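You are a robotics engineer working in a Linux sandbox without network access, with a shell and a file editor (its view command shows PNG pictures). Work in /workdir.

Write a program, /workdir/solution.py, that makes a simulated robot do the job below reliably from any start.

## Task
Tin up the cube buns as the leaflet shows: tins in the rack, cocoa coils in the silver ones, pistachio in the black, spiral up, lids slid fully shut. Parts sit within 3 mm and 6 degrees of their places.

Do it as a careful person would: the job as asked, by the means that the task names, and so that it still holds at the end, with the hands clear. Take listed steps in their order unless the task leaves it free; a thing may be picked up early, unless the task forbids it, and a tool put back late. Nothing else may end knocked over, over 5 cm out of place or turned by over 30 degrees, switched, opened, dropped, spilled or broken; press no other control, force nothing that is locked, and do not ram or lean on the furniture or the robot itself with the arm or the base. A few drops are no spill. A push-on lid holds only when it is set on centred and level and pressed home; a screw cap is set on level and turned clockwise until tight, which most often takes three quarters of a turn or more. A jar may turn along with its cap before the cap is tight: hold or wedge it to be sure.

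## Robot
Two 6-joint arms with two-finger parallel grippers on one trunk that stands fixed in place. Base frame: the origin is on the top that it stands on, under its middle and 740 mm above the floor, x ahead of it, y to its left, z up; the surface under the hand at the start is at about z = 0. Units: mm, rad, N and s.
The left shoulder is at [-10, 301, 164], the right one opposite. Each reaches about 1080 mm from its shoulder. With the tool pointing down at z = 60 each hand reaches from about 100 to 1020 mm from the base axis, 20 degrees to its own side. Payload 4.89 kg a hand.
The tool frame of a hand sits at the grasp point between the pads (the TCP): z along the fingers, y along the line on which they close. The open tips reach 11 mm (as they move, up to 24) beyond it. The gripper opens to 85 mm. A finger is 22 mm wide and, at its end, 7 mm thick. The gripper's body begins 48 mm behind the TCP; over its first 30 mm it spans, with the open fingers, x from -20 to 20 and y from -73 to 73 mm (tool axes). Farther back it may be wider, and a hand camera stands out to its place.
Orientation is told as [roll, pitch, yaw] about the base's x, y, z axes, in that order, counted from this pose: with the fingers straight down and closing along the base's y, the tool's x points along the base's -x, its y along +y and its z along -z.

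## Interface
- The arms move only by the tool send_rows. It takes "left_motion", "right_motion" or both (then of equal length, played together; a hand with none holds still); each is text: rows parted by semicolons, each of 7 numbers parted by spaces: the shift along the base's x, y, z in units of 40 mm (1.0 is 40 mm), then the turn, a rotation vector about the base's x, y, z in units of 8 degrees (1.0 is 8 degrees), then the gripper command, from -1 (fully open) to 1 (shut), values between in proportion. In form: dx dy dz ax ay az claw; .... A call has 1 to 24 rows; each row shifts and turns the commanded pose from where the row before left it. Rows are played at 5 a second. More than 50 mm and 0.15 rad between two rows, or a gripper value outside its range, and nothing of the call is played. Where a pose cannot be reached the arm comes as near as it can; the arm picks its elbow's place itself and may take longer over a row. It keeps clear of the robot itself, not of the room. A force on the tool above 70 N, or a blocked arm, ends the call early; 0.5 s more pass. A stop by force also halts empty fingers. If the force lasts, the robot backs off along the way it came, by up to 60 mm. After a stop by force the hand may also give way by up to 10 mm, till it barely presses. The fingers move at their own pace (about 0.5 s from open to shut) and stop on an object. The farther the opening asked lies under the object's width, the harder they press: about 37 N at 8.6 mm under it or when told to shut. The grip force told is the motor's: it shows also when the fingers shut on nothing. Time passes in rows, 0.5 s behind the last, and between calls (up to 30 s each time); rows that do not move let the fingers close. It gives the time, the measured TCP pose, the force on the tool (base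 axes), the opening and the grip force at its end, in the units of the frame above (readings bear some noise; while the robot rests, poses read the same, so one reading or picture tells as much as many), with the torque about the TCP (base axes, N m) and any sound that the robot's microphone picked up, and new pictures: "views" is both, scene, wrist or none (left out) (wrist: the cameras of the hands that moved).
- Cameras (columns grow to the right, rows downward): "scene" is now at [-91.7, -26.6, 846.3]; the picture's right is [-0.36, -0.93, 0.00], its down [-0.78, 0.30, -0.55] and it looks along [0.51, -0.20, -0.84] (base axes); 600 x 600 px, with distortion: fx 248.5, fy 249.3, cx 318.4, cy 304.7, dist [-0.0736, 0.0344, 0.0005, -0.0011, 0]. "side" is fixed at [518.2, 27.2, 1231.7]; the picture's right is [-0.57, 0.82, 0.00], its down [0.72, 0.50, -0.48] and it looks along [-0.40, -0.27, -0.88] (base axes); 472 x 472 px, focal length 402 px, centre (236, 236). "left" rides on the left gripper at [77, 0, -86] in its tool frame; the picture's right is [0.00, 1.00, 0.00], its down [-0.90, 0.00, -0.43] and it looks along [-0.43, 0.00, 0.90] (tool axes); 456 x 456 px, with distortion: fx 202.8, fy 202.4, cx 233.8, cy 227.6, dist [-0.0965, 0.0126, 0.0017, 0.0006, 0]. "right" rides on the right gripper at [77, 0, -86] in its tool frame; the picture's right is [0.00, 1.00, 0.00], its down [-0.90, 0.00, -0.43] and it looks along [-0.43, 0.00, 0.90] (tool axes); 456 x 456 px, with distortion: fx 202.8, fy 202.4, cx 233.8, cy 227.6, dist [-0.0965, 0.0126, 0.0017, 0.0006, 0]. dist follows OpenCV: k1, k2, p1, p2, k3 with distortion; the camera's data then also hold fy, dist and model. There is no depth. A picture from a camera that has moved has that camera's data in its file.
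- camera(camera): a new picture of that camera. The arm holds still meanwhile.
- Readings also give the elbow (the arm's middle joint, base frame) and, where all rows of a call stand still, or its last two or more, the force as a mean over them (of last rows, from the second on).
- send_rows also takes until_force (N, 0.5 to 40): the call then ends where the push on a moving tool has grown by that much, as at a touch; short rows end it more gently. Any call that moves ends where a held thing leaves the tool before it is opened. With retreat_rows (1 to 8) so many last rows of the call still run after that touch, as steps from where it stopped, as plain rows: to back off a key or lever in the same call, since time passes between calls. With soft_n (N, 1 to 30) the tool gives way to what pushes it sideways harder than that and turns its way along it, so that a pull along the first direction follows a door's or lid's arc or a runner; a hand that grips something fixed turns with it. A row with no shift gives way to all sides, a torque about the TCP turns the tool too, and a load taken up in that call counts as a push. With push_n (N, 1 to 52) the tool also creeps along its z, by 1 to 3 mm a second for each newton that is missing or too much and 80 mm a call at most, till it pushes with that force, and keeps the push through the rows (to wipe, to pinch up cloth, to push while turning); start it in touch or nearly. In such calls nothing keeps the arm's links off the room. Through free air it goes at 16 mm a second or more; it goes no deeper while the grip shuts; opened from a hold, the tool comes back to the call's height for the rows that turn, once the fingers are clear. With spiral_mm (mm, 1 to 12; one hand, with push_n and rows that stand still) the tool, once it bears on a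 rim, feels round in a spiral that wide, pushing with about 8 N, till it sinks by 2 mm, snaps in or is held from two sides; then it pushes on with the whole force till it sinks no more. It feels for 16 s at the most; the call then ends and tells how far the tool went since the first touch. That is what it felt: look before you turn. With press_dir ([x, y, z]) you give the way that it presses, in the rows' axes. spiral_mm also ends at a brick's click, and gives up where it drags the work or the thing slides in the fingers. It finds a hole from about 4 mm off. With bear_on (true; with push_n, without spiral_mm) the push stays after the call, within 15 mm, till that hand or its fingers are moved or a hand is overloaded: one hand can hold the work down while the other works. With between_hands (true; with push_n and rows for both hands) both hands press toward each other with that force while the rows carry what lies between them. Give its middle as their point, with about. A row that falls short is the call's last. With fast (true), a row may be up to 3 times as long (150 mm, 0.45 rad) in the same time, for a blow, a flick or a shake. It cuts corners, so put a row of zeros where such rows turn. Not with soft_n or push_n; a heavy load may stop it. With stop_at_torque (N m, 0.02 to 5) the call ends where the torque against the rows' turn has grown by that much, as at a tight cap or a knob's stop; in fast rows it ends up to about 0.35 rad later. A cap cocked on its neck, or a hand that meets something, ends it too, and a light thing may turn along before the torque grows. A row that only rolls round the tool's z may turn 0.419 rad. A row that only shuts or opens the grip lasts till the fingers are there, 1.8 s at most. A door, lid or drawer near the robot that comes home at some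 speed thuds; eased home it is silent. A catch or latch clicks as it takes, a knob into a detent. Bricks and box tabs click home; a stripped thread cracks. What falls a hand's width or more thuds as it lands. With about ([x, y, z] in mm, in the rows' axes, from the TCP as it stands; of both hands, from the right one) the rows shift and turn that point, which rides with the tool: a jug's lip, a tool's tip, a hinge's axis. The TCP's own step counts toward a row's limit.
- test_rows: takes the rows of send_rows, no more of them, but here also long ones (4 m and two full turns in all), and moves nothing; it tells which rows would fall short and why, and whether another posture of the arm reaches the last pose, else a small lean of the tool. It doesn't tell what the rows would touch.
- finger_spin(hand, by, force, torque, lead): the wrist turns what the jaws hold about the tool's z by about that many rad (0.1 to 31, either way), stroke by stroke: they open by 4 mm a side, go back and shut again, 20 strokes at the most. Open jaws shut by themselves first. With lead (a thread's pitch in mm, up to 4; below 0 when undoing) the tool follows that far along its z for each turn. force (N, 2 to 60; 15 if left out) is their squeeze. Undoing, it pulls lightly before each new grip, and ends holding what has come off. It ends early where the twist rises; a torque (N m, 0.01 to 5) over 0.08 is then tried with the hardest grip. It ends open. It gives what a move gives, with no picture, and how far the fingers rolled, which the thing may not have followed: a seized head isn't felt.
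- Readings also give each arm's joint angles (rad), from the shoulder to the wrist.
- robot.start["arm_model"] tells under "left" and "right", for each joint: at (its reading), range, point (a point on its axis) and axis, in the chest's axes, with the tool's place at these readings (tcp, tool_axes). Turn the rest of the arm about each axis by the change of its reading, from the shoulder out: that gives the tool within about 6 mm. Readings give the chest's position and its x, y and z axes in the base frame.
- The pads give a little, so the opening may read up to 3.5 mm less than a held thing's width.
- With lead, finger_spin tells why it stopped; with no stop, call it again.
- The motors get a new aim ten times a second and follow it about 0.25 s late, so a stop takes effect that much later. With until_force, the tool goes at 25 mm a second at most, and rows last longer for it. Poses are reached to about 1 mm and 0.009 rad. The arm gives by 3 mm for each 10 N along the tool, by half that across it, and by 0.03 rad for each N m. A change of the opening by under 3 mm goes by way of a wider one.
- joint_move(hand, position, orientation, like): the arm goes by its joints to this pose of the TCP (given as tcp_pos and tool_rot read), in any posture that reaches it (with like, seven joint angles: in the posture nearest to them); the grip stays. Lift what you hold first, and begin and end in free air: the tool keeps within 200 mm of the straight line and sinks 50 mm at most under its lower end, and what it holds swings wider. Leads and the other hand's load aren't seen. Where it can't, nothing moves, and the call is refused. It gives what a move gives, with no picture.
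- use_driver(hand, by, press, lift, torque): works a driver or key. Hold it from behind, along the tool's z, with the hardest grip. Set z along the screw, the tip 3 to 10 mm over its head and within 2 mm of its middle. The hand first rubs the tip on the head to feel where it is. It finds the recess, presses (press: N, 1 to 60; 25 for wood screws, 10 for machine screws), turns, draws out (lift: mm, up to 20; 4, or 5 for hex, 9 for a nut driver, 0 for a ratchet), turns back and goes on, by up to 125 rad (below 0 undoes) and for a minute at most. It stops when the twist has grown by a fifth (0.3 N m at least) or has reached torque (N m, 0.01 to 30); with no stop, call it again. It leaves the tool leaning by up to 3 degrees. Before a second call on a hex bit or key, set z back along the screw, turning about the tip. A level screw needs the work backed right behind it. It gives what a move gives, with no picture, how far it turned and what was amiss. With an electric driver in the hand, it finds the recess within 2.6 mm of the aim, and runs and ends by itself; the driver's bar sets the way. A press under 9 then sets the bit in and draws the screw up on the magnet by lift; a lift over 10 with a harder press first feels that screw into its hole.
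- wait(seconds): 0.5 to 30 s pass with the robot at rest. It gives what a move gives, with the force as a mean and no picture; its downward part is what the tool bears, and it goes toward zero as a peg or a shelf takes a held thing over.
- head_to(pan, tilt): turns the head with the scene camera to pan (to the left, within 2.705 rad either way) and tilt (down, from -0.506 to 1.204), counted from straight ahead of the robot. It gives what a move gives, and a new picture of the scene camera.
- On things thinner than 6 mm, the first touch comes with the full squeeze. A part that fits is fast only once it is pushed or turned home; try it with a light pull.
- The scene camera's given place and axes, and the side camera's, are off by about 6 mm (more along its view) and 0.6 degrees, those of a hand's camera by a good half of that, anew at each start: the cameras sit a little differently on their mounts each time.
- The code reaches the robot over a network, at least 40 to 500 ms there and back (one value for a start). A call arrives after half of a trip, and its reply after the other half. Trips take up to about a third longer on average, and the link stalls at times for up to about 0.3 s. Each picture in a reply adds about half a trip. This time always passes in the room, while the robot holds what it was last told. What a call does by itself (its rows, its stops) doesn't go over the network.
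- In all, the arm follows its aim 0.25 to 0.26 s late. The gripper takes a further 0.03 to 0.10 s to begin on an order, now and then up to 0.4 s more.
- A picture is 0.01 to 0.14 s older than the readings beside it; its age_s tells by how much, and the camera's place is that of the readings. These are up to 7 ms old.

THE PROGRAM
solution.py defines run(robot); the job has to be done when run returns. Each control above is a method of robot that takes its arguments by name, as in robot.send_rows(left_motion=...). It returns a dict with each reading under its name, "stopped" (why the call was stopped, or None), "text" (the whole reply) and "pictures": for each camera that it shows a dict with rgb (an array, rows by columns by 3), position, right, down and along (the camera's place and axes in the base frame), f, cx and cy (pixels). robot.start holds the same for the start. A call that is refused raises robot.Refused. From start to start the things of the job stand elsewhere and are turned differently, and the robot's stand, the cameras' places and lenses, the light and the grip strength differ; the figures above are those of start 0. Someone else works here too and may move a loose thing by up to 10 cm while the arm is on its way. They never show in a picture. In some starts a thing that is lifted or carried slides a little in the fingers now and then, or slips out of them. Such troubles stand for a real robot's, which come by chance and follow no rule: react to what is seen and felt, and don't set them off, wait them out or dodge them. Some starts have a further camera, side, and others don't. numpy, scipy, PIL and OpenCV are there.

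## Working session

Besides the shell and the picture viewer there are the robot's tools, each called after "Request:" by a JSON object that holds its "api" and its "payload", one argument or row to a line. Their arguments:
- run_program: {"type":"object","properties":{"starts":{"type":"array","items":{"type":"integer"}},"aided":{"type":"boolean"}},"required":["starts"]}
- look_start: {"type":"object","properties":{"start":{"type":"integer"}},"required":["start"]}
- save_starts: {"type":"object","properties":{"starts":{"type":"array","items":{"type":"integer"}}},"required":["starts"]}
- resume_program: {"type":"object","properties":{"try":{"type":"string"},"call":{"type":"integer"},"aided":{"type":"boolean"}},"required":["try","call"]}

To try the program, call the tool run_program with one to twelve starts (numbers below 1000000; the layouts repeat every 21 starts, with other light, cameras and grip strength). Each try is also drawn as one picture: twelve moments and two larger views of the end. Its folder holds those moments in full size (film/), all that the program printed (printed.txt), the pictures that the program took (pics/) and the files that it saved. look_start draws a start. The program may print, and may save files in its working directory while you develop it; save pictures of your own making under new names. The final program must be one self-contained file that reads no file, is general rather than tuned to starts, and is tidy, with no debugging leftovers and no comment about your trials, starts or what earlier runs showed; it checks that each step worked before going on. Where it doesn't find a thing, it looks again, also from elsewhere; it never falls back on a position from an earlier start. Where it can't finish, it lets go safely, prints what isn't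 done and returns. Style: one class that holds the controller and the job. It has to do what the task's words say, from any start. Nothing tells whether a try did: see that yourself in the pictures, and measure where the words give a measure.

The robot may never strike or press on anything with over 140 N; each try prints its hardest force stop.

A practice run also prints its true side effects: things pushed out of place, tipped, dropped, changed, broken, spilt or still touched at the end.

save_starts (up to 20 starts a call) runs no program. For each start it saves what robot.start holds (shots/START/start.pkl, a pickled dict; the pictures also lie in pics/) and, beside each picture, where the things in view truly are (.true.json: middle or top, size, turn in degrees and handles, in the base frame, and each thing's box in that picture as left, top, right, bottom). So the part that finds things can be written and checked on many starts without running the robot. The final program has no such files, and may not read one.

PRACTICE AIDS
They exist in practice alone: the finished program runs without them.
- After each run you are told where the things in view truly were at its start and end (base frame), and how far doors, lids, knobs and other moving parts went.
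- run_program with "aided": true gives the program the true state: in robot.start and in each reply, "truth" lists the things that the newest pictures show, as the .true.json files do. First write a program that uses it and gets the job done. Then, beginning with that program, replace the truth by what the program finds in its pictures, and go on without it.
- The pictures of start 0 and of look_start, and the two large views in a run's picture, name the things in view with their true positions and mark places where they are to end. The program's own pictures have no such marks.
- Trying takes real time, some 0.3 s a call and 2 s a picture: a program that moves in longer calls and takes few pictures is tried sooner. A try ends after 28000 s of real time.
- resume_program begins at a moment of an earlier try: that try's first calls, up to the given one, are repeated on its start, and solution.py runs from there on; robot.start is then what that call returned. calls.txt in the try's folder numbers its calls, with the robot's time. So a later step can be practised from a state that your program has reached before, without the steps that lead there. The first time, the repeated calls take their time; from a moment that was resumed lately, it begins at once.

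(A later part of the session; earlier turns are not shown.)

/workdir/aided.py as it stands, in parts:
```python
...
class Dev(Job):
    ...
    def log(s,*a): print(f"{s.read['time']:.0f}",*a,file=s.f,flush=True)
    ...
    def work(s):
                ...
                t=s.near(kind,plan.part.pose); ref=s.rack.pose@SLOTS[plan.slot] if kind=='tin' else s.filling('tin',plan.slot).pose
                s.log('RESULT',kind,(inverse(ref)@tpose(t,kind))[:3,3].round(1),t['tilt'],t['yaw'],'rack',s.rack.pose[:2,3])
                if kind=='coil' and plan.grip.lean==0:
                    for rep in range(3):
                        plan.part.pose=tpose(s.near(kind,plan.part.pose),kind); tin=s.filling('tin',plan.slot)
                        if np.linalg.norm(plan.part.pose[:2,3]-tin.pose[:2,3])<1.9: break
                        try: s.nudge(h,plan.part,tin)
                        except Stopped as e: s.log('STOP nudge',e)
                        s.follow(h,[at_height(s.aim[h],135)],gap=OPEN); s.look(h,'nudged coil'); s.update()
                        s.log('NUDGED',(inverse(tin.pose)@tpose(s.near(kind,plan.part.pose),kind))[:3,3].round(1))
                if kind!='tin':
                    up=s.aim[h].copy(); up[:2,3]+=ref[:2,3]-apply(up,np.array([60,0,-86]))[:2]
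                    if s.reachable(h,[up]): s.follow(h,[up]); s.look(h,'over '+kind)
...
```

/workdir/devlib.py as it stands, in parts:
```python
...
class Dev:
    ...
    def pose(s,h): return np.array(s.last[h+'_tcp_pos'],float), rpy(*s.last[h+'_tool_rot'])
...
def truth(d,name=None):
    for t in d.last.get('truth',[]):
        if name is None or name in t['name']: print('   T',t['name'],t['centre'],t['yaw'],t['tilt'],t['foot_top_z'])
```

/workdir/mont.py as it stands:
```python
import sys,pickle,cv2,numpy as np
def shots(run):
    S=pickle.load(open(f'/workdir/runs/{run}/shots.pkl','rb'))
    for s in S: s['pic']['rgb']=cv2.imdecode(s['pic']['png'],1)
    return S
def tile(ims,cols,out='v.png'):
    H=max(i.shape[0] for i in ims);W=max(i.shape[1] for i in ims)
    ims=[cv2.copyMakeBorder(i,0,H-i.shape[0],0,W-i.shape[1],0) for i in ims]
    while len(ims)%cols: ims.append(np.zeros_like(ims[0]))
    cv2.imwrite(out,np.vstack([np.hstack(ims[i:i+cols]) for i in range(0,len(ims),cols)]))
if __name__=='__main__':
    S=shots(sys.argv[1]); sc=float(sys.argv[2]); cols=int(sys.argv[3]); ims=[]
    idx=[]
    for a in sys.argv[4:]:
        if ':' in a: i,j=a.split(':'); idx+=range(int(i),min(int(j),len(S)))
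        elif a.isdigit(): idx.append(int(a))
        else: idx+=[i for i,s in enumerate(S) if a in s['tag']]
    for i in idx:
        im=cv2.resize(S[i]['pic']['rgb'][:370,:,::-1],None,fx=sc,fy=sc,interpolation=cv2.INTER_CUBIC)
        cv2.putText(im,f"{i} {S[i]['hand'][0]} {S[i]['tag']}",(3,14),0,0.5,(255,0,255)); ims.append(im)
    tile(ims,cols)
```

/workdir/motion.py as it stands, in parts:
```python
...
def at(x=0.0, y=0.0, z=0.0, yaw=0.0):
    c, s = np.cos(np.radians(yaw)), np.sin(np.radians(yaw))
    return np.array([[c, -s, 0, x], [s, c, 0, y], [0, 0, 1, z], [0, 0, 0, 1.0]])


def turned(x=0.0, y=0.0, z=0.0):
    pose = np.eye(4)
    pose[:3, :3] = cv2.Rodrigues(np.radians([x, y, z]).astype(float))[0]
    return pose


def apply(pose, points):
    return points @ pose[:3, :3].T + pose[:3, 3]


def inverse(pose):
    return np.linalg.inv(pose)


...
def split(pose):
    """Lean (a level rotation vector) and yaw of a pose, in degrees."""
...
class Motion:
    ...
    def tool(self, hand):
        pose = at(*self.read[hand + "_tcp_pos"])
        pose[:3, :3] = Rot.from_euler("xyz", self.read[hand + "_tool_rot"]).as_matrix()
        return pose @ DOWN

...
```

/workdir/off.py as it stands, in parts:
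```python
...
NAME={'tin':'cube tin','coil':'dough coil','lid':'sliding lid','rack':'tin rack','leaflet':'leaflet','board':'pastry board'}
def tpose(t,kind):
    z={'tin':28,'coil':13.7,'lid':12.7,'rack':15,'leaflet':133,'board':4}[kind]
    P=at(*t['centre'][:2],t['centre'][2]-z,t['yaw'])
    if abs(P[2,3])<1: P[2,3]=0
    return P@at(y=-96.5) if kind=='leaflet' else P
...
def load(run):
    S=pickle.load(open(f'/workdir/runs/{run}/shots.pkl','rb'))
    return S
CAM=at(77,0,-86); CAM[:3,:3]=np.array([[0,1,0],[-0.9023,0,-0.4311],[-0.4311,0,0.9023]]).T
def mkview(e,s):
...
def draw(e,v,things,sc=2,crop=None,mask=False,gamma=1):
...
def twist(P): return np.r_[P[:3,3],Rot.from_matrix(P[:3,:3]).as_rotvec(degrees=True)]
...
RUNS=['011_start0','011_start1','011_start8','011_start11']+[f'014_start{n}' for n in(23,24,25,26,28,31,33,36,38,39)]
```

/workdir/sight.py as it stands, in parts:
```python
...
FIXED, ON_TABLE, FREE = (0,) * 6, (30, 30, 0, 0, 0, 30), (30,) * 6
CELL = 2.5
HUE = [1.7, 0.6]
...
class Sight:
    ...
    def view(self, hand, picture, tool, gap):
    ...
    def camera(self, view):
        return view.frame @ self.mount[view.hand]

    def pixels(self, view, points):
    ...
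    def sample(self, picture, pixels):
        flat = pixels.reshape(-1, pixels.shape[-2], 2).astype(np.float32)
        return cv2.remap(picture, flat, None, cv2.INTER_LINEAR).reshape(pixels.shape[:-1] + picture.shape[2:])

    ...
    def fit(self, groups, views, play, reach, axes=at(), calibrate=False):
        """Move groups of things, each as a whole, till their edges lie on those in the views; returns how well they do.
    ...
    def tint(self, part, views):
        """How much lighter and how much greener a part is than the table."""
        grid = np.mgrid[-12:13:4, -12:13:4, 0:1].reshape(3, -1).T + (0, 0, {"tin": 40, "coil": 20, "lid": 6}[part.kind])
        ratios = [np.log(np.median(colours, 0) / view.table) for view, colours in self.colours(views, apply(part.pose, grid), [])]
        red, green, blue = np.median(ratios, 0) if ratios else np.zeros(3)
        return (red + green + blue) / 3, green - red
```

```bash
cd /workdir; python - <<'E'
import numpy as np
g=np.arange(-26,26.01,.25); X,Y=np.meshgrid(g,g[::-1])
np.set_printoptions(suppress=True,precision=1,linewidth=200)
from scipy.ndimage import map_coordinates as mc
for k in 'cp':
    a=np.load(f'spiral_{k}.npy').sum(2)
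    r=np.hypot(X,Y); th=np.arctan2(Y,X); w=r<16; b=np.log(a)-np.log(a)[w].mean(); c=(b*w*np.exp(1j*(2*np.pi*r/9.3+th))).sum(); print(k,'phase',np.degrees(np.angle(-c)))
    for t in range(0,-721,-45):
        r0=(np.angle(-c)%(2*np.pi)-np.radians(t))/2/np.pi*9.3
        rr=r0+np.arange(-4,4.01,.1); p=mc(a,[(26-rr*np.sin(np.radians(t)))*4,(26+rr*np.cos(np.radians(t)))*4],order=1); d=np.gradient(p)
        if r0<20: print(t,round(r0,1),(rr[[d.argmin(),d.argmax()]]-r0),end=' | ')
    print()
E
```

```text
c phase 161.68963074553034
0 4.2 [-1.3 -3.3] | -45 5.3 [-1.4  2.4] | -90 6.5 [-1.6  1.6] | -135 7.7 [-1.7  1.3] | -180 8.8 [-2.4  1.5] | -225 10.0 [-2.4  1.5] | -270 11.2 [-1.8  1.7] | -315 12.3 [-0.5  1.3] | -360 13.5 [-0.8  2.7] | -405 14.6 [-1.5  1.1] | -450 15.8 [-1.2  1.8] | -495 17.0 [-2.2  1. ] | -540 18.1 [-2.5  0.3] | -585 19.3 [-2.2  2.1] | 
p phase -165.7151795416324
0 5.0 [-1.2  0.9] | -45 6.2 [-1.1  2.4] | -90 7.3 [-1.   1.1] | -135 8.5 [-1.2  0.8] | -180 9.7 [-1.1  2.2] | -225 10.8 [-1.9  0.3] | -270 12.0 [-2.1 -0.1] | -315 13.2 [-1.7  1.9] | -360 14.3 [-1.2  1. ] | -405 15.5 [-1.6  0.6] | -450 16.6 [-2.  0.] | -495 17.8 [-1.4  1.1] | -540 19.0 [ 2.4 -0.1] | 
```

```bash
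cd /workdir; cat >> sight.py <<'E'

    def swirl(self, coil, view, span):
        """How clearly a view shows the spiral on a coil's top, and where its middle is, in the coil's frame."""
        x, y = np.mgrid[-16:16.1:0.5, -16:16.1:0.5]
        wave = (np.exp(1j * (2 * np.pi * np.hypot(x, y) / SPIRAL_PITCH + np.arctan2(y, x))) * (np.hypot(x, y) < 16)).astype(np.complex64)
        side = np.arange(-16 - span, 16.1 + span, 0.5)
        grid = apply(coil.pose, np.dstack([*np.meshgrid(side, side, indexing="ij"), np.full((len(side),) * 2, SPIRAL_HEIGHT)]))
        top = np.log(self.sample(view.image, self.pixels(view, grid)).sum(2, dtype=np.float32) + 20)
        top = np.clip(top - cv2.GaussianBlur(top, (0, 0), 7), -0.3, 0.3)
        real, imaginary, power = (cv2.matchTemplate(a, b.copy(), cv2.TM_CCORR) for a, b in ((top, wave.real), (top, wave.imag), (top * top + 0.001, abs(wave))))
        match = cv2.resize(np.dstack([real, imaginary]) / np.sqrt(power * abs(wave).sum() / 2)[..., None], None, fx=5, fy=5, interpolation=cv2.INTER_CUBIC) @ (1, 1j)
        peak = np.unravel_index(abs(match).argmax(), match.shape)
        off = 0.45 * np.exp(1j * (np.angle(match[peak]) - 0.45))
        self.ph = np.angle(match[peak])
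        return abs(match[peak]), np.array([peak[0] / 10 - 0.2 - span - off.real, peak[1] / 10 - 0.2 - span - off.imag])
E
sed -i 's/^CELL = 2.5/SPIRAL_PITCH, SPIRAL_HEIGHT = 9.3, 26.0\nCELL = 2.5/' sight.py
cat > t7.py <<'E'
from off import *
CAL=pickle.load(open('cal.pkl','rb')); R=[]; rng=np.random.default_rng(0)
for run in RUNS:
    S=load(run); e=Sight(); e.mount=CAL[run]
    for s in S:
        if s['tag'] not in('hover coil','after coil','over coil','nudged coil','pre coil'): continue
        v=mkview(e,s); c=apply(v.tool,np.array([0,0,100 if s['tag']!='pre coil' else 0]))
        ts=[t for t in v.truth if 'coil' in t['name']]; t=min(ts,key=lambda t:np.linalg.norm((np.array(t['centre'])-c)[:2]))
        if t['tilt']>2 or np.linalg.norm((np.array(t['centre'])-c)[:2])>100: continue
        th=Record(kind='coil',pose=tpose(t,'coil')); 
        if t['foot_top_z'][0] in(0,7,8): th.pose[2,3]=t['foot_top_z'][0]
        e.things=[Record(kind='tin',pose=tpose(u,'tin')) for u in v.truth if 'tin'==u['name'][-3:]]
        q,o=e.swirl(th,v,5); ray=apply(inverse(th.pose),e.camera(v)[:3,3]); ray=ray[:2]/(ray[2]-26); ow=th.pose[:2,:2]@o
        P=th.pose.copy(); qq=e.fit([[th]],[v],(30,30,0,0,0,0),3)[0]; d=(th.pose-P)[:2,3]
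        R.append([['hover','pre','after','over','nudged'].index(s['tag'].split()[0]),t['name'][0]=='p',q,*ow,qq,*d,*(ow-d),*(P[:2,:2].T@(ow-d)),(ow-d)@(P[:2,:2]@ray),np.linalg.norm(ray)**2])
R=np.array(R)
for k in range(5):
  for c in(0,1):
    a=R[(R[:,0]==k)&(R[:,1]==c),2:]
    print(k,c,len(a),'mean',a.mean(0)[:-2],'z',(a[:,-2].sum()/a[:,-1].sum()).round(1),'\n        std',a.std(0)[:-2],'min q',a[:,[0,3]].min(0),'max',abs(a[:,[1,2,4,5]]).max(0))
E
python t7.py
```

```text
0 0 21 mean [ 0.9   0.18  0.42  0.54  0.11  0.28  0.06  0.15 -0.09  0.44] z -0.6 
        std [0.02 0.53 0.71 0.05 0.4  0.42 0.31 0.42 0.21 0.21] min q [0.85 0.43] max [1.15 1.31 0.73 0.89]
0 1 19 mean [ 0.9   0.2   0.36  0.45  0.22  0.15 -0.02  0.21 -0.39  0.11] z -0.5 
        std [0.01 0.48 0.76 0.07 0.33 0.49 0.3  0.43 0.33 0.22] min q [0.88 0.33] max [1.12 1.48 0.78 0.94]
1 0 17 mean [ 0.83  0.9   0.71  0.55  0.35  0.46  0.55  0.25 -0.03  0.38] z -1.0 
        std [0.04 0.86 0.85 0.06 0.48 0.48 0.47 0.45 0.5  0.63] min q [0.75 0.42] max [2.29 1.59 1.17 1.05]
1 1 15 mean [ 0.82  0.53  0.47  0.45  0.37  0.23  0.16  0.24 -0.4   0.14] z -0.9 
        std [0.12 1.35 0.98 0.07 0.4  0.47 1.05 0.64 0.67 0.98] min q [0.38 0.29] max [3.35 1.99 1.   1.09]
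2 0 17 mean [ 0.82 -0.01  0.59  0.47  0.04  0.25 -0.04  0.34 -0.17  0.32] z -1.3 
        std [0.08 0.42 0.84 0.04 0.55 0.37 0.35 0.73 0.55 0.58] min q [0.61 0.4 ] max [0.89 1.9  1.1  0.97]
2 1 18 mean [ 0.86 -0.21  0.66  0.55  0.07  0.51 -0.27  0.14 -0.43  0.03] z -0.2 
        std [0.02 0.49 0.77 0.05 0.41 0.57 0.3  0.34 0.28 0.21] min q [0.82 0.39] max [1.07 2.07 0.85 1.37]
3 0 15 mean [ 0.82 -0.22  0.91  0.47 -0.05  0.41 -0.17  0.51 -0.21  0.4 ] z -1.9 
        std [0.08 0.43 0.68 0.05 0.4  0.49 0.3  0.66 0.49 0.6 ] min q [0.65 0.31] max [0.98 2.21 0.85 1.12]
3 1 17 mean [ 0.86 -0.38  0.62  0.51 -0.31  0.45 -0.06  0.17 -0.32  0.04] z -0.4 
        std [0.03 0.44 0.93 0.05 0.38 0.84 0.32 0.33 0.27 0.26] min q [0.77 0.37] max [1.02 2.01 0.84 1.76]
4 0 8 mean [ 0.87 -0.65  0.74  0.51 -0.22  0.48 -0.43  0.26 -0.09  0.38] z -1.1 
        std [0.02 0.49 0.99 0.03 0.59 0.58 0.21 0.52 0.53 0.36] min q [0.82 0.43] max [1.34 1.86 1.14 1.03]
4 1 5 mean [ 0.87 -0.59  0.81  0.47 -0.32  0.59 -0.27  0.22 -0.21 -0.12] z -0.7 
        std [0.01 0.29 1.1  0.04 0.31 0.9  0.14 0.22 0.3  0.19] min q [0.85 0.43] max [1.05 1.78 0.69 1.25]
```

```bash
cd /workdir; sed -i 's/9.3, 26.0/9.3, 25.2/' sight.py; cat > t8.py <<'E'
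from off import *
CAL=pickle.load(open('cal.pkl','rb')); R={}; ims=[]
for run in RUNS:
    S=load(run); e=Sight(); e.mount=CAL[run]
    for i,s in enumerate(S):
        if s['tag'].split()[0] not in('lift','held'): continue
        kind=s['tag'].split()[1]; v=mkview(e,s); g=s['plan'].grip; P0=v.tool@inverse(g.pose)
        t=min([t for t in v.truth if NAME[kind] in t['name']],key=lambda t:np.linalg.norm((np.array(t['centre'])-P0[:3,3])))
        th=Record(kind=kind,pose=P0.copy()); e.things=[]
        best=None
        for dx,dz,ry in [(0,0,0),(5,0,0),(-5,0,0),(0,5,0),(0,0,7),(0,0,-7)]:
            th.pose=v.tool@at(dx,0,dz)@turned(y=ry)@inverse(g.pose)
            q=e.fit([[th]],[v],(6,1,6,0,8,0.5),3,axes=v.tool)[0]
            if best is None: first=q
            if best is None or q>best[0]+0.02: best=(q,th.pose)
        q,th.pose=best
        C=np.array([0,0,{'tin':28,'coil':13.7,'lid':12.7}[kind]])
        d=(apply(th.pose,C)-apply(P0,C))@v.tool[:3,:3]; dt=(np.array(t['centre'])-apply(P0,C))@v.tool[:3,:3]
        ry=twist(inverse(v.tool)@th.pose@g.pose)[4]; tilt=np.linalg.norm(split(th.pose)[0])
        key=(kind,g.width,s['tag'][:4],t['name'][0] if kind=='coil' else ('b' if e.tint(th,[v])[0]<-.8 else 's') if kind=='tin' else '')
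        if np.linalg.norm(dt)>2 or t['tilt']>1 or np.linalg.norm(d-dt)>2 or abs(ry)>3:
            print(run,i,key,'q %.2f %.2f'%(first,q),d,dt,'ry %.1f tilt %.1f'%(ry,tilt),t['tilt']); 
            im=draw(e,v,[th],2,crop=85,gamma=.7); cv2.putText(im,f'{run[-2:]} {i}',(3,14),0,.5,(255,0,255)); ims.append(im)
        if t['tilt']<2: R.setdefault(key,[]).append([q,*(d-dt),ry])
for k in sorted(R): a=np.array(R[k]); print(k,len(a),a.mean(0),a.std(0),a[:,0].min().round(2))
tile(ims[:30],6)
E
python t8.py
```

```text
011_start0 30 ('tin', 56, 'lift', 's') q 0.22 0.33 [ 2.62  0.6  -0.36] [ 0.78  0.38 73.58] ry 7.9 tilt 8.0 0
011_start0 95 ('lid', 3, 'lift', '') q 0.36 0.49 [1.23 0.21 3.07] [ 2.09 -0.65  2.74] ry 7.7 tilt 7.6 8
011_start0 96 ('lid', 3, 'held', '') q 0.42 0.51 [1.41 0.44 1.9 ] [1.97 0.38 1.86] ry 7.9 tilt 7.7 8
011_start0 101 ('lid', 3, 'lift', '') q 0.42 0.42 [ 0.67 -0.01  1.52] [1.6  0.55 1.45] ry 1.3 tilt 1.5 0
011_start0 102 ('lid', 3, 'held', '') q 0.52 0.52 [0.78 0.19 5.93] [1.22 0.59 6.93] ry -0.7 tilt 0.9 1
011_start1 49 ('tin', 56, 'held', 'b') q 0.59 0.59 [ 0.1   0.02 -1.96] [ 0.67 -0.49 -2.13] ry -0.2 tilt 0.1 0
011_start1 61 ('coil', 42, 'held', 'p') q 0.47 0.49 [ 0.04  0.05 -1.86] [-0.62  0.53 -0.37] ry -6.1 tilt 6.4 0
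011_start1 74 ('coil', 42, 'lift', 'c') q 0.55 0.55 [-1.48  0.45 -0.49] [-0.72  0.45 -2.38] ry 5.9 tilt 6.0 14
011_start1 75 ('coil', 42, 'held', 'c') q 0.47 0.47 [-1.59  0.46 -0.35] [-0.26 -0.67 -2.03] ry 4.6 tilt 4.5 14
011_start1 88 ('lid', 3, 'held', '') q 0.48 0.48 [-0.53  0.08  1.56] [-0.71 -0.24  2.81] ry -0.1 tilt 0.3 0
011_start1 99 ('lid', 3, 'lift', '') q 0.03 0.03 [0.7  0.02 0.96] [-1.24 -8.   92.8 ] ry -0.4 tilt 0.2 0
011_start8 60 ('coil', 42, 'lift', 'c') q 0.65 0.65 [-1.37  0.01  4.34] [-1.58 -0.44  3.53] ry -0.7 tilt 0.8 0
011_start8 61 ('coil', 42, 'held', 'c') q 0.57 0.57 [-1.14 -0.08  3.94] [-0.71 -0.4   3.83] ry -1.1 tilt 1.3 0
011_start8 73 ('coil', 42, 'lift', 'p') q 0.37 0.42 [-0.6  -0.41  1.61] [-0.99 -0.56  1.12] ry 13.0 tilt 12.9 19
011_start8 74 ('coil', 42, 'held', 'p') q 0.39 0.46 [-0.86 -0.4   1.8 ] [ 0.03 -0.86  1.28] ry 16.6 tilt 16.8 19
011_start8 81 ('lid', 3, 'held', '') q 0.54 0.54 [-0.09 -0.    0.  ] [ 1.02 -0.13  0.89] ry -3.5 tilt 3.5 0
011_start8 86 ('lid', 70, 'lift', '') q 0.54 0.54 [-1.82  0.51  2.4 ] [-0.61 -0.42  2.72] ry 0.2 tilt 0.5 0
011_start8 87 ('lid', 70, 'held', '') q 0.53 0.53 [-1.39  0.44  1.59] [-1.46  0.01  2.98] ry -0.3 tilt 0.2 0
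011_start11 33 ('tin', 56, 'lift', 'b') q 0.26 0.47 [-5.74  0.12 -1.6 ] [-5.04 -0.22 -1.32] ry 0.3 tilt 0.3 0
011_start11 34 ('tin', 56, 'held', 'b') q 0.27 0.48 [-5.4   0.35 -1.55] [-5.57 -0.42 -0.62] ry -0.3 tilt 0.3 0
014_start23 46 ('tin', 56, 'held', 'b') q 0.39 0.57 [0.75 0.35 6.64] [ 1.35 -0.08  6.35] ry -0.4 tilt 0.1 0
014_start23 71 ('coil', 42, 'held', 'p') q 0.40 0.42 [-1.14  0.11  2.18] [ 0.97 -0.24 -0.55] ry 7.9 tilt 7.9 0
014_start23 98 ('lid', 3, 'held', '') q 0.50 0.50 [0.04 0.13 1.02] [-0.09  0.13  2.05] ry 0.4 tilt 0.4 0
014_start24 55 ('tin', 56, 'held', 'b') q 0.51 0.51 [1.2  0.1  3.16] [ 0.62 -0.06  3.9 ] ry -0.3 tilt 0.1 0
014_start25 50 ('coil', 42, 'lift', 'c') q 0.47 0.50 [0.37 0.02 0.19] [ 1.38 -0.16 -0.49] ry -6.2 tilt 6.2 0
014_start25 66 ('coil', 42, 'held', 'p') q 0.47 0.50 [ 1.12  0.24 -0.98] [ 0.22 -0.33  0.83] ry -6.8 tilt 6.9 0
014_start25 72 ('coil', 42, 'lift', 'p') q 0.46 0.46 [0.87 0.31 0.47] [0.8  0.28 0.51] ry -3.6 tilt 3.6 0
014_start25 97 ('lid', 70, 'lift', '') q 0.44 0.44 [-2.1   0.3  -0.23] [-2.08 -0.38  0.82] ry -0.6 tilt 0.4 0
014_start25 98 ('lid', 70, 'held', '') q 0.44 0.49 [-2.38  0.14  0.35] [-2.33 -0.78  0.18] ry -1.6 tilt 1.6 0
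014_start26 54 ('tin', 2, 'held', 's') q 0.48 0.48 [-0.33 -0.18  4.01] [-0.28 -0.62  4.82] ry 0.0 tilt 0.2 0
014_start26 64 ('coil', 42, 'lift', 'p') q 0.28 0.30 [-0.4   1.53 -1.37] [ 0.4   1.57 -1.42] ry 2.7 tilt 3.0 19
014_start26 65 ('coil', 42, 'held', 'p') q 0.29 0.29 [-1.12  1.2   0.11] [-0.36  0.86 -0.49] ry -1.2 tilt 1.1 19
014_start26 72 ('coil', 42, 'lift', 'p') q 0.57 0.59 [ 0.18  0.28 -0.56] [0.55 0.09 0.09] ry -6.3 tilt 6.2 0
014_start26 73 ('coil', 42, 'held', 'p') q 0.50 0.52 [ 0.65  0.23 -0.99] [-0.34 -0.24 -0.41] ry -6.8 tilt 6.9 0
014_start26 83 ('coil', 42, 'lift', 'c') q 0.52 0.55 [-0.16  0.23  0.8 ] [-0.45 -0.33  1.1 ] ry -8.0 tilt 7.9 0
014_start26 84 ('coil', 42, 'held', 'c') q 0.54 0.56 [-0.54  0.33  1.42] [ 0.18 -0.06  1.13] ry -6.5 tilt 6.5 0
014_start26 108 ('lid', 3, 'lift', '') q 0.55 0.55 [0.41 0.01 1.84] [ 1.18 -0.09  2.6 ] ry -0.3 tilt 0.4 0
014_start26 109 ('lid', 3, 'held', '') q 0.41 0.41 [0.61 0.19 0.97] [ 0.52 -0.21  2.44] ry -1.4 tilt 1.2 0
014_start26 116 ('lid', 3, 'lift', '') q 0.06 0.06 [-2.56 -0.21  3.79] [ 1.95 -4.59 93.47] ry -0.4 tilt 0.4 0
014_start26 122 ('lid', 3, 'held', '') q 0.51 0.51 [-0.4   0.05  5.53] [-1.21 -0.6   6.65] ry 0.4 tilt 0.5 1
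014_start28 40 ('tin', 56, 'lift', 'b') q 0.42 0.42 [-3.21  0.21  1.25] [-2.79  0.03  1.81] ry -0.1 tilt 0.2 0
014_start28 41 ('tin', 56, 'held', 'b') q 0.47 0.47 [-3.2   0.25  1.31] [-2.53  0.08  1.46] ry -0.7 tilt 0.8 0
014_start31 49 ('tin', 56, 'held', 's') q 0.54 0.54 [-1.24 -0.12 -1.49] [-1.55  1.15 -1.07] ry -0.3 tilt 0.1 0
014_start31 54 ('coil', 42, 'held', 'p') q 0.48 0.51 [-0.21  0.06  0.14] [-1.25  0.7   0.32] ry -8.3 tilt 8.4 0
014_start31 68 ('coil', 42, 'lift', 'c') q 0.59 0.61 [0.61 0.18 1.41] [0.43 0.3  1.32] ry -7.0 tilt 6.9 0
014_start33 31 ('tin', 56, 'held', 'b') q 0.51 0.51 [0.57 0.35 1.38] [1.03 0.22 1.99] ry -0.5 tilt 0.5 0
014_start33 59 ('coil', 42, 'held', 'c') q 0.60 0.60 [-0.96  0.31  0.99] [ 0.92  0.09 -0.15] ry -1.9 tilt 1.8 0
014_start33 66 ('coil', 42, 'lift', 'c') q 0.58 0.58 [-0.62  0.49  0.86] [ 0.86 -0.39 -0.5 ] ry -2.9 tilt 2.6 0
014_start33 67 ('coil', 42, 'held', 'c') q 0.45 0.45 [0.47 1.26 4.38] [1.03 0.2  4.22] ry -2.7 tilt 2.4 5
014_start33 74 ('coil', 42, 'lift', 'p') q 0.49 0.56 [ 0.67  0.27 -1.56] [ 0.61  0.28 -0.67] ry -6.4 tilt 6.3 0
014_start33 104 ('lid', 3, 'lift', '') q 0.10 0.10 [-0.84 -0.16 -0.71] [-2.59 -5.16 91.45] ry 0.6 tilt 0.6 3
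014_start33 109 ('lid', 3, 'lift', '') q 0.38 0.38 [-0.31  0.26 -0.86] [-1.45 -0.46  0.46] ry -2.7 tilt 2.6 3
014_start33 110 ('lid', 3, 'held', '') q 0.41 0.41 [-0.48  0.32 -0.65] [-0.96  0.17  0.46] ry -1.6 tilt 1.5 3
014_start36 37 ('tin', 56, 'held', 'b') q 0.42 0.50 [2.11 0.43 1.23] [ 2.56 -0.57  1.37] ry -0.8 tilt 0.9 0
014_start36 46 ('tin', 2, 'lift', 'b') q 0.50 0.50 [-2.57  0.16 -0.51] [-2.59  0.51 -0.38] ry -0.5 tilt 0.4 0
014_start36 47 ('tin', 2, 'held', 'b') q 0.50 0.50 [-2.72  0.06 -0.38] [-2.21  0.02 -0.55] ry -0.5 tilt 0.7 0
014_start36 54 ('tin', 56, 'held', 'b') q 0.53 0.53 [ 2.49  0.42 -0.62] [ 1.61 -0.19  1.11] ry -0.7 tilt 0.5 0
014_start36 62 ('coil', 42, 'lift', 'c') q 0.57 0.57 [0.93 0.05 1.84] [ 1.75 -0.22  1.13] ry -2.3 tilt 2.1 0
014_start36 63 ('coil', 42, 'held', 'c') q 0.12 0.23 [-6.06 -0.36 -2.37] [-3.33 -1.86 56.9 ] ry -7.3 tilt 7.3 89
014_start36 74 ('coil', 42, 'lift', 'c') q 0.41 0.41 [ 0.38 -1.28  0.06] [ 1.04 -1.25 -0.99] ry 1.0 tilt 1.0 19
014_start36 75 ('coil', 42, 'held', 'c') q 0.38 0.38 [ 0.08 -1.16  0.98] [ 0.28 -0.78 -0.68] ry 1.6 tilt 1.5 18
014_start36 84 ('coil', 42, 'lift', 'p') q 0.41 0.43 [1.   1.57 0.12] [0.27 0.6  0.98] ry 8.9 tilt 8.8 15
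014_start36 85 ('coil', 42, 'held', 'p') q 0.36 0.41 [0.66 1.24 0.94] [0.07 0.34 1.34] ry 9.8 tilt 9.9 15
014_start36 112 ('lid', 3, 'lift', '') q 0.42 0.42 [-0.17  0.43  2.78] [-0.83 -0.47  3.72] ry -0.2 tilt 0.2 0
014_start36 113 ('lid', 3, 'held', '') q 0.52 0.52 [0.02 0.37 2.81] [-0.23  0.35  3.31] ry -0.7 tilt 0.7 0
014_start36 120 ('lid', 3, 'lift', '') q 0.49 0.49 [0.86 0.56 2.8 ] [0.73 0.01 3.31] ry -1.3 tilt 1.0 0
014_start36 121 ('lid', 3, 'held', '') q 0.56 0.56 [1.69 0.52 5.78] [1.27 0.07 7.37] ry -0.9 tilt 0.8 1
014_start38 35 ('tin', 56, 'lift', 'b') q 0.45 0.45 [-1.05  0.39  1.52] [-0.43 -0.11  2.02] ry -0.2 tilt 0.2 0
014_start38 36 ('tin', 56, 'held', 'b') q 0.43 0.43 [-0.97  0.16  1.71] [-1.55 -0.45  2.09] ry -0.2 tilt 0.2 0
014_start38 59 ('coil', 42, 'held', 'p') q 0.52 0.52 [0.68 0.24 0.59] [ 0.22 -0.35  2.42] ry -0.5 tilt 0.3 0
014_start38 65 ('coil', 42, 'lift', 'c') q 0.47 0.50 [-0.63  0.15  0.59] [-0.77 -0.8   0.44] ry -6.6 tilt 6.6 1
014_start38 66 ('coil', 42, 'held', 'c') q 0.51 0.54 [-1.16 -0.03  1.82] [-1.03 -0.21  0.28] ry -7.9 tilt 7.7 1
014_start38 73 ('coil', 42, 'lift', 'p') q 0.36 0.36 [-0.67  1.76  1.28] [-0.86  0.49  1.94] ry 3.3 tilt 3.1 14
014_start38 74 ('coil', 42, 'held', 'p') q 0.36 0.36 [-1.05  1.5   2.12] [-0.94  0.96  1.75] ry 2.8 tilt 2.7 14
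014_start38 87 ('lid', 3, 'lift', '') q 0.35 0.35 [-2.48  0.21  0.15] [-1.97  0.44  0.97] ry -1.4 tilt 1.6 0
014_start38 88 ('lid', 3, 'held', '') q 0.50 0.50 [-2.31  0.03 -0.07] [-2.01 -0.25  0.36] ry -0.2 tilt 0.3 0
014_start38 100 ('lid', 70, 'held', '') q 0.46 0.46 [-1.98  0.18 -0.65] [-2.26 -0.28 -0.35] ry -0.4 tilt 0.4 0
014_start39 30 ('tin', 56, 'lift', 'b') q 0.47 0.47 [-1.17  0.23  0.94] [-0.34 -0.52  1.92] ry -0.2 tilt 0.4 0
014_start39 36 ('tin', 56, 'held', 'b') q 0.34 0.38 [-2.24 -0.15  4.25] [ 0.34 -0.23 -0.73] ry 1.5 tilt 1.5 0
('coil', 42, 'held', 'c') 14 [ 0.57 -0.8  -0.01  0.47 -2.42] [0.03 0.47 0.33 0.5  2.03] 0.53
('coil', 42, 'held', 'p') 14 [ 0.51  0.14  0.19 -0.71 -1.79] [0.04 0.81 0.43 1.17 4.04] 0.42
('coil', 42, 'lift', 'c') 16 [ 0.59 -0.61  0.26  0.65 -3.19] [0.04 0.65 0.38 0.45 2.28] 0.5
('coil', 42, 'lift', 'p') 14 [ 0.52 -0.19  0.15 -0.49 -2.28] [0.05 0.24 0.36 0.38 1.79] 0.41
('lid', 3, 'held', '') 29 [ 0.49 -0.27  0.2  -0.83 -0.63] [0.04 0.46 0.42 0.45 0.92] 0.41
('lid', 3, 'lift', '') 32 [ 0.44 -0.45  0.59 -5.97 -0.31] [ 0.13  0.94  1.57 21.9   0.82] 0.03
('lid', 70, 'held', '') 4 [ 0.51  0.05  0.57 -0.6  -0.35] [0.04 0.15 0.2  0.58 0.83] 0.46
('lid', 70, 'lift', '') 6 [ 0.5  -0.56  0.53 -0.53 -0.  ] [0.05 0.54 0.43 0.32 0.62] 0.44
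('tin', 2, 'held', 'b') 3 [ 0.45 -0.45  0.69  0.09 -0.34] [0.03 0.22 0.46 0.1  0.21] 0.43
('tin', 2, 'held', 's') 3 [ 0.47 -0.13 -0.01 -0.7  -0.11] [0.05 0.19 0.32 0.08 0.1 ] 0.41
('tin', 2, 'lift', 'b') 4 [ 0.45 -0.    0.3  -0.07 -0.33] [0.03 0.18 0.49 0.24 0.23] 0.41
('tin', 2, 'lift', 's') 2 [ 0.43 -0.42  0.02 -0.15  0.17] [0.04 0.31 0.68 0.02 0.31] 0.39
('tin', 56, 'held', 'b') 44 [ 0.49 -0.3   0.32 -0.3  -0.14] [0.04 0.56 0.32 0.89 0.44] 0.38
('tin', 56, 'held', 's') 2 [ 0.58  0.41 -0.49 -0.89  0.17] [0.05 0.1  0.78 0.46 0.46] 0.54
('tin', 56, 'lift', 'b') 42 [ 0.49 -0.1   0.16 -0.42 -0.19] [0.06 0.49 0.35 0.44 0.37] 0.37
('tin', 56, 'lift', 's') 5 [  0.45   0.59   0.61 -15.36   1.58] [ 0.07  0.75  0.41 29.29  3.21] 0.33
```

View /workdir/v.png

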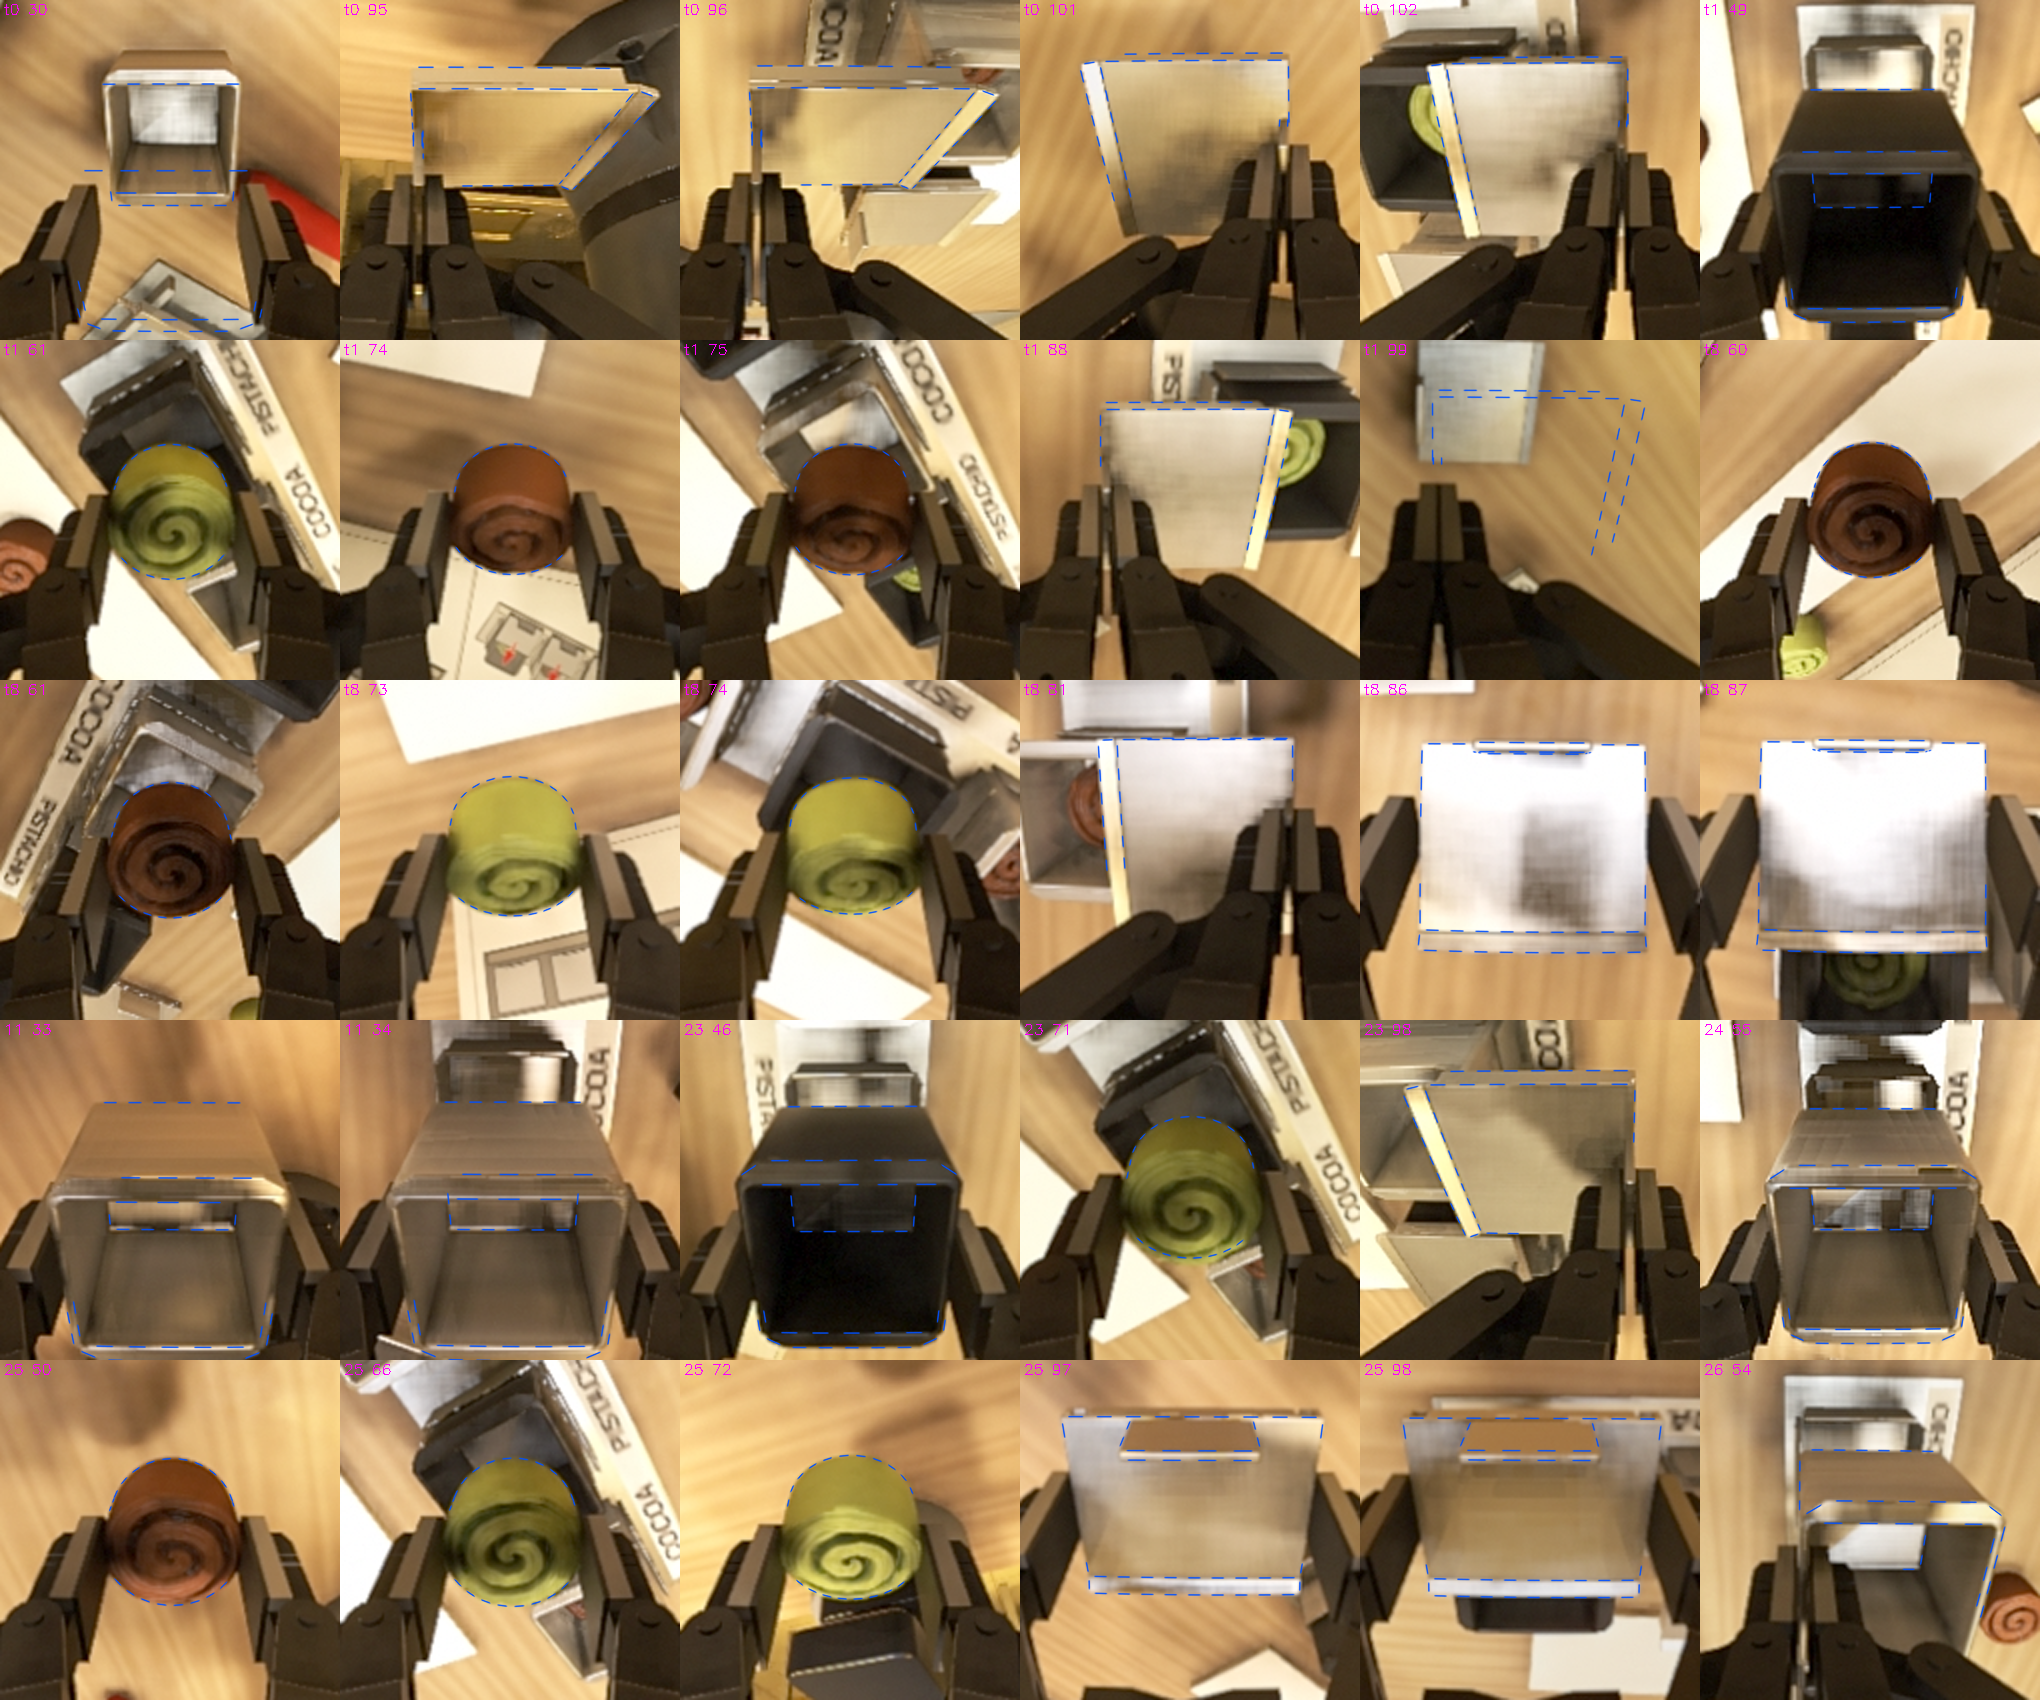

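```bash
cd /workdir; python - <<'E'
import pickle,numpy as np
s=pickle.load(open('shots/0/start.pkl','rb'))
np.set_printoptions(suppress=True,precision=2,linewidth=170)
for k,v in s['arm_model']['left'].items(): print(k,np.array(v))
print([k for k in s])
E
tail -n 4 runs/014_start30/calls.txt | cut -c1-900; tail -n 12 runs/014_start30/printed.txt | cut -c1-200; cat runs/014_start30/log.txt; tail -n 2 runs/014_start35/calls.txt | cut -c1-500; grep -n "short" runs/01*/log.txt | cut -c1-200 | head -20
```

```text
at [0.53 0.4  0.   1.16 1.56 1.57 0.53]
range [[-2.97  2.97]
 [-1.66  1.95]
 [ 0.    0.  ]
 [ 0.03  2.86]
 [-1.15  4.76]
 [-2.97  2.97]
 [-3.05  3.05]]
point [[ 60.  420.    0. ]
 [ -9.8 301.    0. ]
 [ -9.8 301.    0. ]
 [200.1 329.8 391.1]
 [538.2 131.5 395.4]
 [474.   22.  395.4]
 [560.2 -28.6 295.4]]
axis [[ 0.    0.   -1.  ]
 [ 0.51  0.86  0.  ]
 [ 0.    0.    0.  ]
 [ 0.51  0.86  0.  ]
 [-0.51 -0.86  0.  ]
 [ 0.86 -0.51  0.  ]
 [ 0.    0.    1.  ]]
slides [False False False False False False False]
tcp [560.2 -28.7 153.4]
tool_axes [[-1. -0.  0.]
 [-0.  1. -0.]
 [ 0. -0. -1.]]
['stopped', 'text', 'time', 'left_tcp_pos', 'left_tool_rot', 'left_contact_force', 'left_moment', 'left_gripper_width', 'left_grip_force', 'left_joint angles', 'left_elbow', 'right_tcp_pos', 'right_tool_rot', 'right_contact_force', 'right_moment', 'right_gripper_width', 'right_grip_force', 'right_joint angles', 'right_elbow', 'chest position', 'chest axes', 'head pan, tilt', 'pictures', 'arm_model']
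36 55.9 s send_rows
37 56.1 s camera
38 61.9 s send_rows
39 65.3 s send_rows
  File "solution.py", line 58, in work
    s.use(h); sd=SIDE[h]; s.active=h
    ~~~~~^^^
  File "/workdir/motion.py", line 208, in use
    self.park(HANDS[hand == "left"])
    ~~~~~~~~~^^^^^^^^^^^^^^^^^^^^^^^
  File "/workdir/motion.py", line 203, in park
    self.go(hand, self.route(hand, arc[0], 110) + arc[1:], gap=OPEN)
    ~~~~~~~^^^^^^^^^^^^^^^^^^^^^^^^^^^^^^^^^^^^^^^^^^^^^^^^^^^^^^^^^
  File "/workdir/motion.py", line 145, in go
    raise Stopped(why)
motion.Stopped: the hand fell short
15 left 450 600 the hand fell short
20 left 450 130 the hand fell short
39 54.5 s send_rows
40 58.5 s send_rows
runs/011_start0/log.txt:108:362   no left [ 110. -271.   34.] 0 3 left hand would fall short: row 17 (row 17: the arm would meet the robot's body; short by 16.0 mm and 0.0 rad; no clear posture reache
runs/011_start0/log.txt:120:402   no left [ 110. -271.   34.] 0 3 left hand would fall short: row 12 (row 12: the arm would meet the robot's body; short by 14.0 mm and 0.0 rad; no clear posture reache
runs/011_start0/log.txt:121:402   no left [ 110. -271.   34.] 0 3 left hand would fall short: row 15 (row 15: the arm would meet the robot's body; short by 14.0 mm and 0.0 rad; no clear posture reache
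runs/011_start0/log.txt:122:402   no left [ 110. -271.   36.] 15 3 left hand would fall short: row 12 (row 12: the arm would meet the robot's body; short by 23.0 mm and 0.0 rad; no clear posture reach
runs/011_start0/log.txt:123:402   no left [ 110. -271.   36.] -15 3 left hand would fall short: row 12 (row 12: the arm would meet the robot's body; short by 7.0 mm and 0.0 rad; no clear posture reach
runs/011_start0/log.txt:124:402   no left [ 110. -271.   36.] 15 3 left hand would fall short: row 15 (row 15: the arm would meet the robot's body; short by 7.0 mm and 0.0 rad; no clear posture reache
runs/011_start0/log.txt:125:402   no left [ 110. -271.   36.] -15 3 left hand would fall short: row 15 (row 15: the arm would meet the robot's body; short by 21.0 mm and 0.0 rad; no clear posture reac
runs/011_start0/log.txt:126:402   no left [ 110. -271.   36.] 30 3 left hand would fall short: row 12 (row 12: the arm would meet the other arm; short by 88.0 mm and 0.017 rad; no clear posture reache
runs/011_start11/log.txt:19:right hand out of reach, approached as far as the arm can: row 2 (row 2: the arm would meet the other arm; short by 24.0 mm and 0.0 rad)
runs/011_start11/log.txt:48:232   no right [184. 477.  54.] -15 56 right hand would fall short: row 13, 14 (row 13: the arm would meet the other arm; short by 38.0 mm and 0.052 rad; no clear posture r
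runs/011_start11/log.txt:49:232   no right [184. 477.  54.] 15 56 right hand would fall short: row 14, 15, 16, 17 (row 14: the arm would meet the other arm; short by 17.0 mm and 0.087 rad; no clear po
runs/011_start11/log.txt:50:232   no right [184. 477.  55.] -30 56 right hand would fall short: row 13, 14 (row 13: the arm would meet the other arm; short by 24.0 mm and 0.035 rad; no clear posture r
runs/011_start11/log.txt:51:232   no right [184. 477.  55.] 30 56 right hand would fall short: row 15, 16, 17 (row 15: the arm would meet the other arm; short by 8.0 mm and 0.035 rad; no clear posture
runs/011_start11/log.txt:52:250   no left [184. 477.  54.] -15 56 left hand would fall short: row 13, 14, 15 (row 13: the arm would meet the robot's body; short by 13.0 mm and 0.087 rad; no clear post
runs/011_start11/log.txt:53:250   no left [184. 477.  54.] 15 56 left hand would fall short: row 10, 11, 12 (row 10: the arm would meet the robot's body; short by 17.0 mm and 0.052 rad; no clear postu
runs/011_start11/log.txt:54:250   no left [184. 477.  55.] 30 56 left hand would fall short: row 11, 12 (row 11: the arm would meet the robot's body; short by 23.0 mm and 0.087 rad; no clear posture r
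runs/011_start11/log.txt:55:250   no left [184. 477.  55.] -30 56 left hand would fall short: row 14, 15 (row 14: the arm would meet the robot's body; short by 24.0 mm and 0.157 rad; no clear posture 
runs/011_start11/log.txt:56:250   no left [184. 477.  55.] 30 64 left hand would fall short: row 7 (row 7: the arm would meet the robot's body; short by 20.0 mm and 0.035 rad; another posture of the a
runs/011_start11/log.txt:57:250   no left [184. 477.  55.] -30 64 left hand would fall short: row 14, 15, 16, 17 (row 14: the arm would meet the robot's body; short by 13.0 mm and 0.14 rad; another po
runs/011_start11/log.txt:58:250   no left [184. 477.  54.] -15 64 left hand would fall short: row 13, 14, 15, 16, 17 (row 13: the arm would meet the robot's body; short by 14.0 mm and 0.157 rad; no cl
```

```bash
cd /workdir; python - <<'E'
from off import *
for run in('014_start30','014_start35','014_start25'):
    S=load(run)
    for s,g in zip(S[:8],[(270,720,30),(450,600,0),(450,380,0),(450,130,0),(430,-120,0),(330,-330,0),(210,-130,0),(210,110,0)]):
        p=s['pic']; fr=at(*p['position']); fr[:3,:3]=np.array([p['right'],p['down'],p['along']]).T
        print(run,(fr@inverse(CAM))[:3,3]-(*g[:2],310),p['age_s'])
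E
head -n 16 runs/014_start30/calls.txt | tr '\n' ';'
```

```text
014_start30 [ 0.    2.15 -0.77] 0.04
014_start30 [ 3.37 -1.45  4.9 ] 0.042
014_start30 [-0.02 -0.11 -2.05] 0.017
014_start30 [-3.81  1.02 -3.56] 0.032
014_start30 [2.86 1.31 1.34] 0.043
014_start30 [ 0.48 -0.47  1.21] 0.028
014_start30 [3.35 0.39 1.96] 0.048
014_start30 [0.82 3.27 2.44] 0.037
014_start35 [-1.61  0.72  1.32] 0.04
014_start35 [-1.22 -2.37  0.05] 0.024
014_start35 [-1.26  2.32  2.34] 0.026
014_start35 [-1.85 -1.23 -0.27] 0.017
014_start35 [ 1.74 -0.91  2.25] 0.033
014_start35 [-2.   -0.42  1.58] 0.024
014_start35 [-0.27 -1.57 -0.4 ] 0.042
014_start35 [ 4.46 -0.4   2.21] 0.027
014_start25 [-0.16  0.67  0.53] 0.025
014_start25 [-1.02  0.59  0.88] 0.047
014_start25 [0.99 0.87 0.53] 0.016
014_start25 [0.22 1.08 0.4 ] 0.024
014_start25 [0.04 0.8  0.78] 0.045
014_start25 [0.52 0.37 0.71] 0.042
014_start25 [0.75 0.33 1.15] 0.023
014_start25 [ 0.44 -0.24 -0.11] 0.044
1 0.9 s send_rows;2 1.9 s send_rows;3 8.2 s send_rows;4 12.7 s send_rows;5 13.0 s camera;6 15.1 s send_rows;7 15.3 s camera;8 17.3 s send_rows;9 17.6 s camera;10 19.9 s send_rows;11 20.1 s camera;12 23.1 s send_rows;13 23.4 s camera;14 25.6 s send_rows;15 25.8 s camera;16 28.7 s send_rows;
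```

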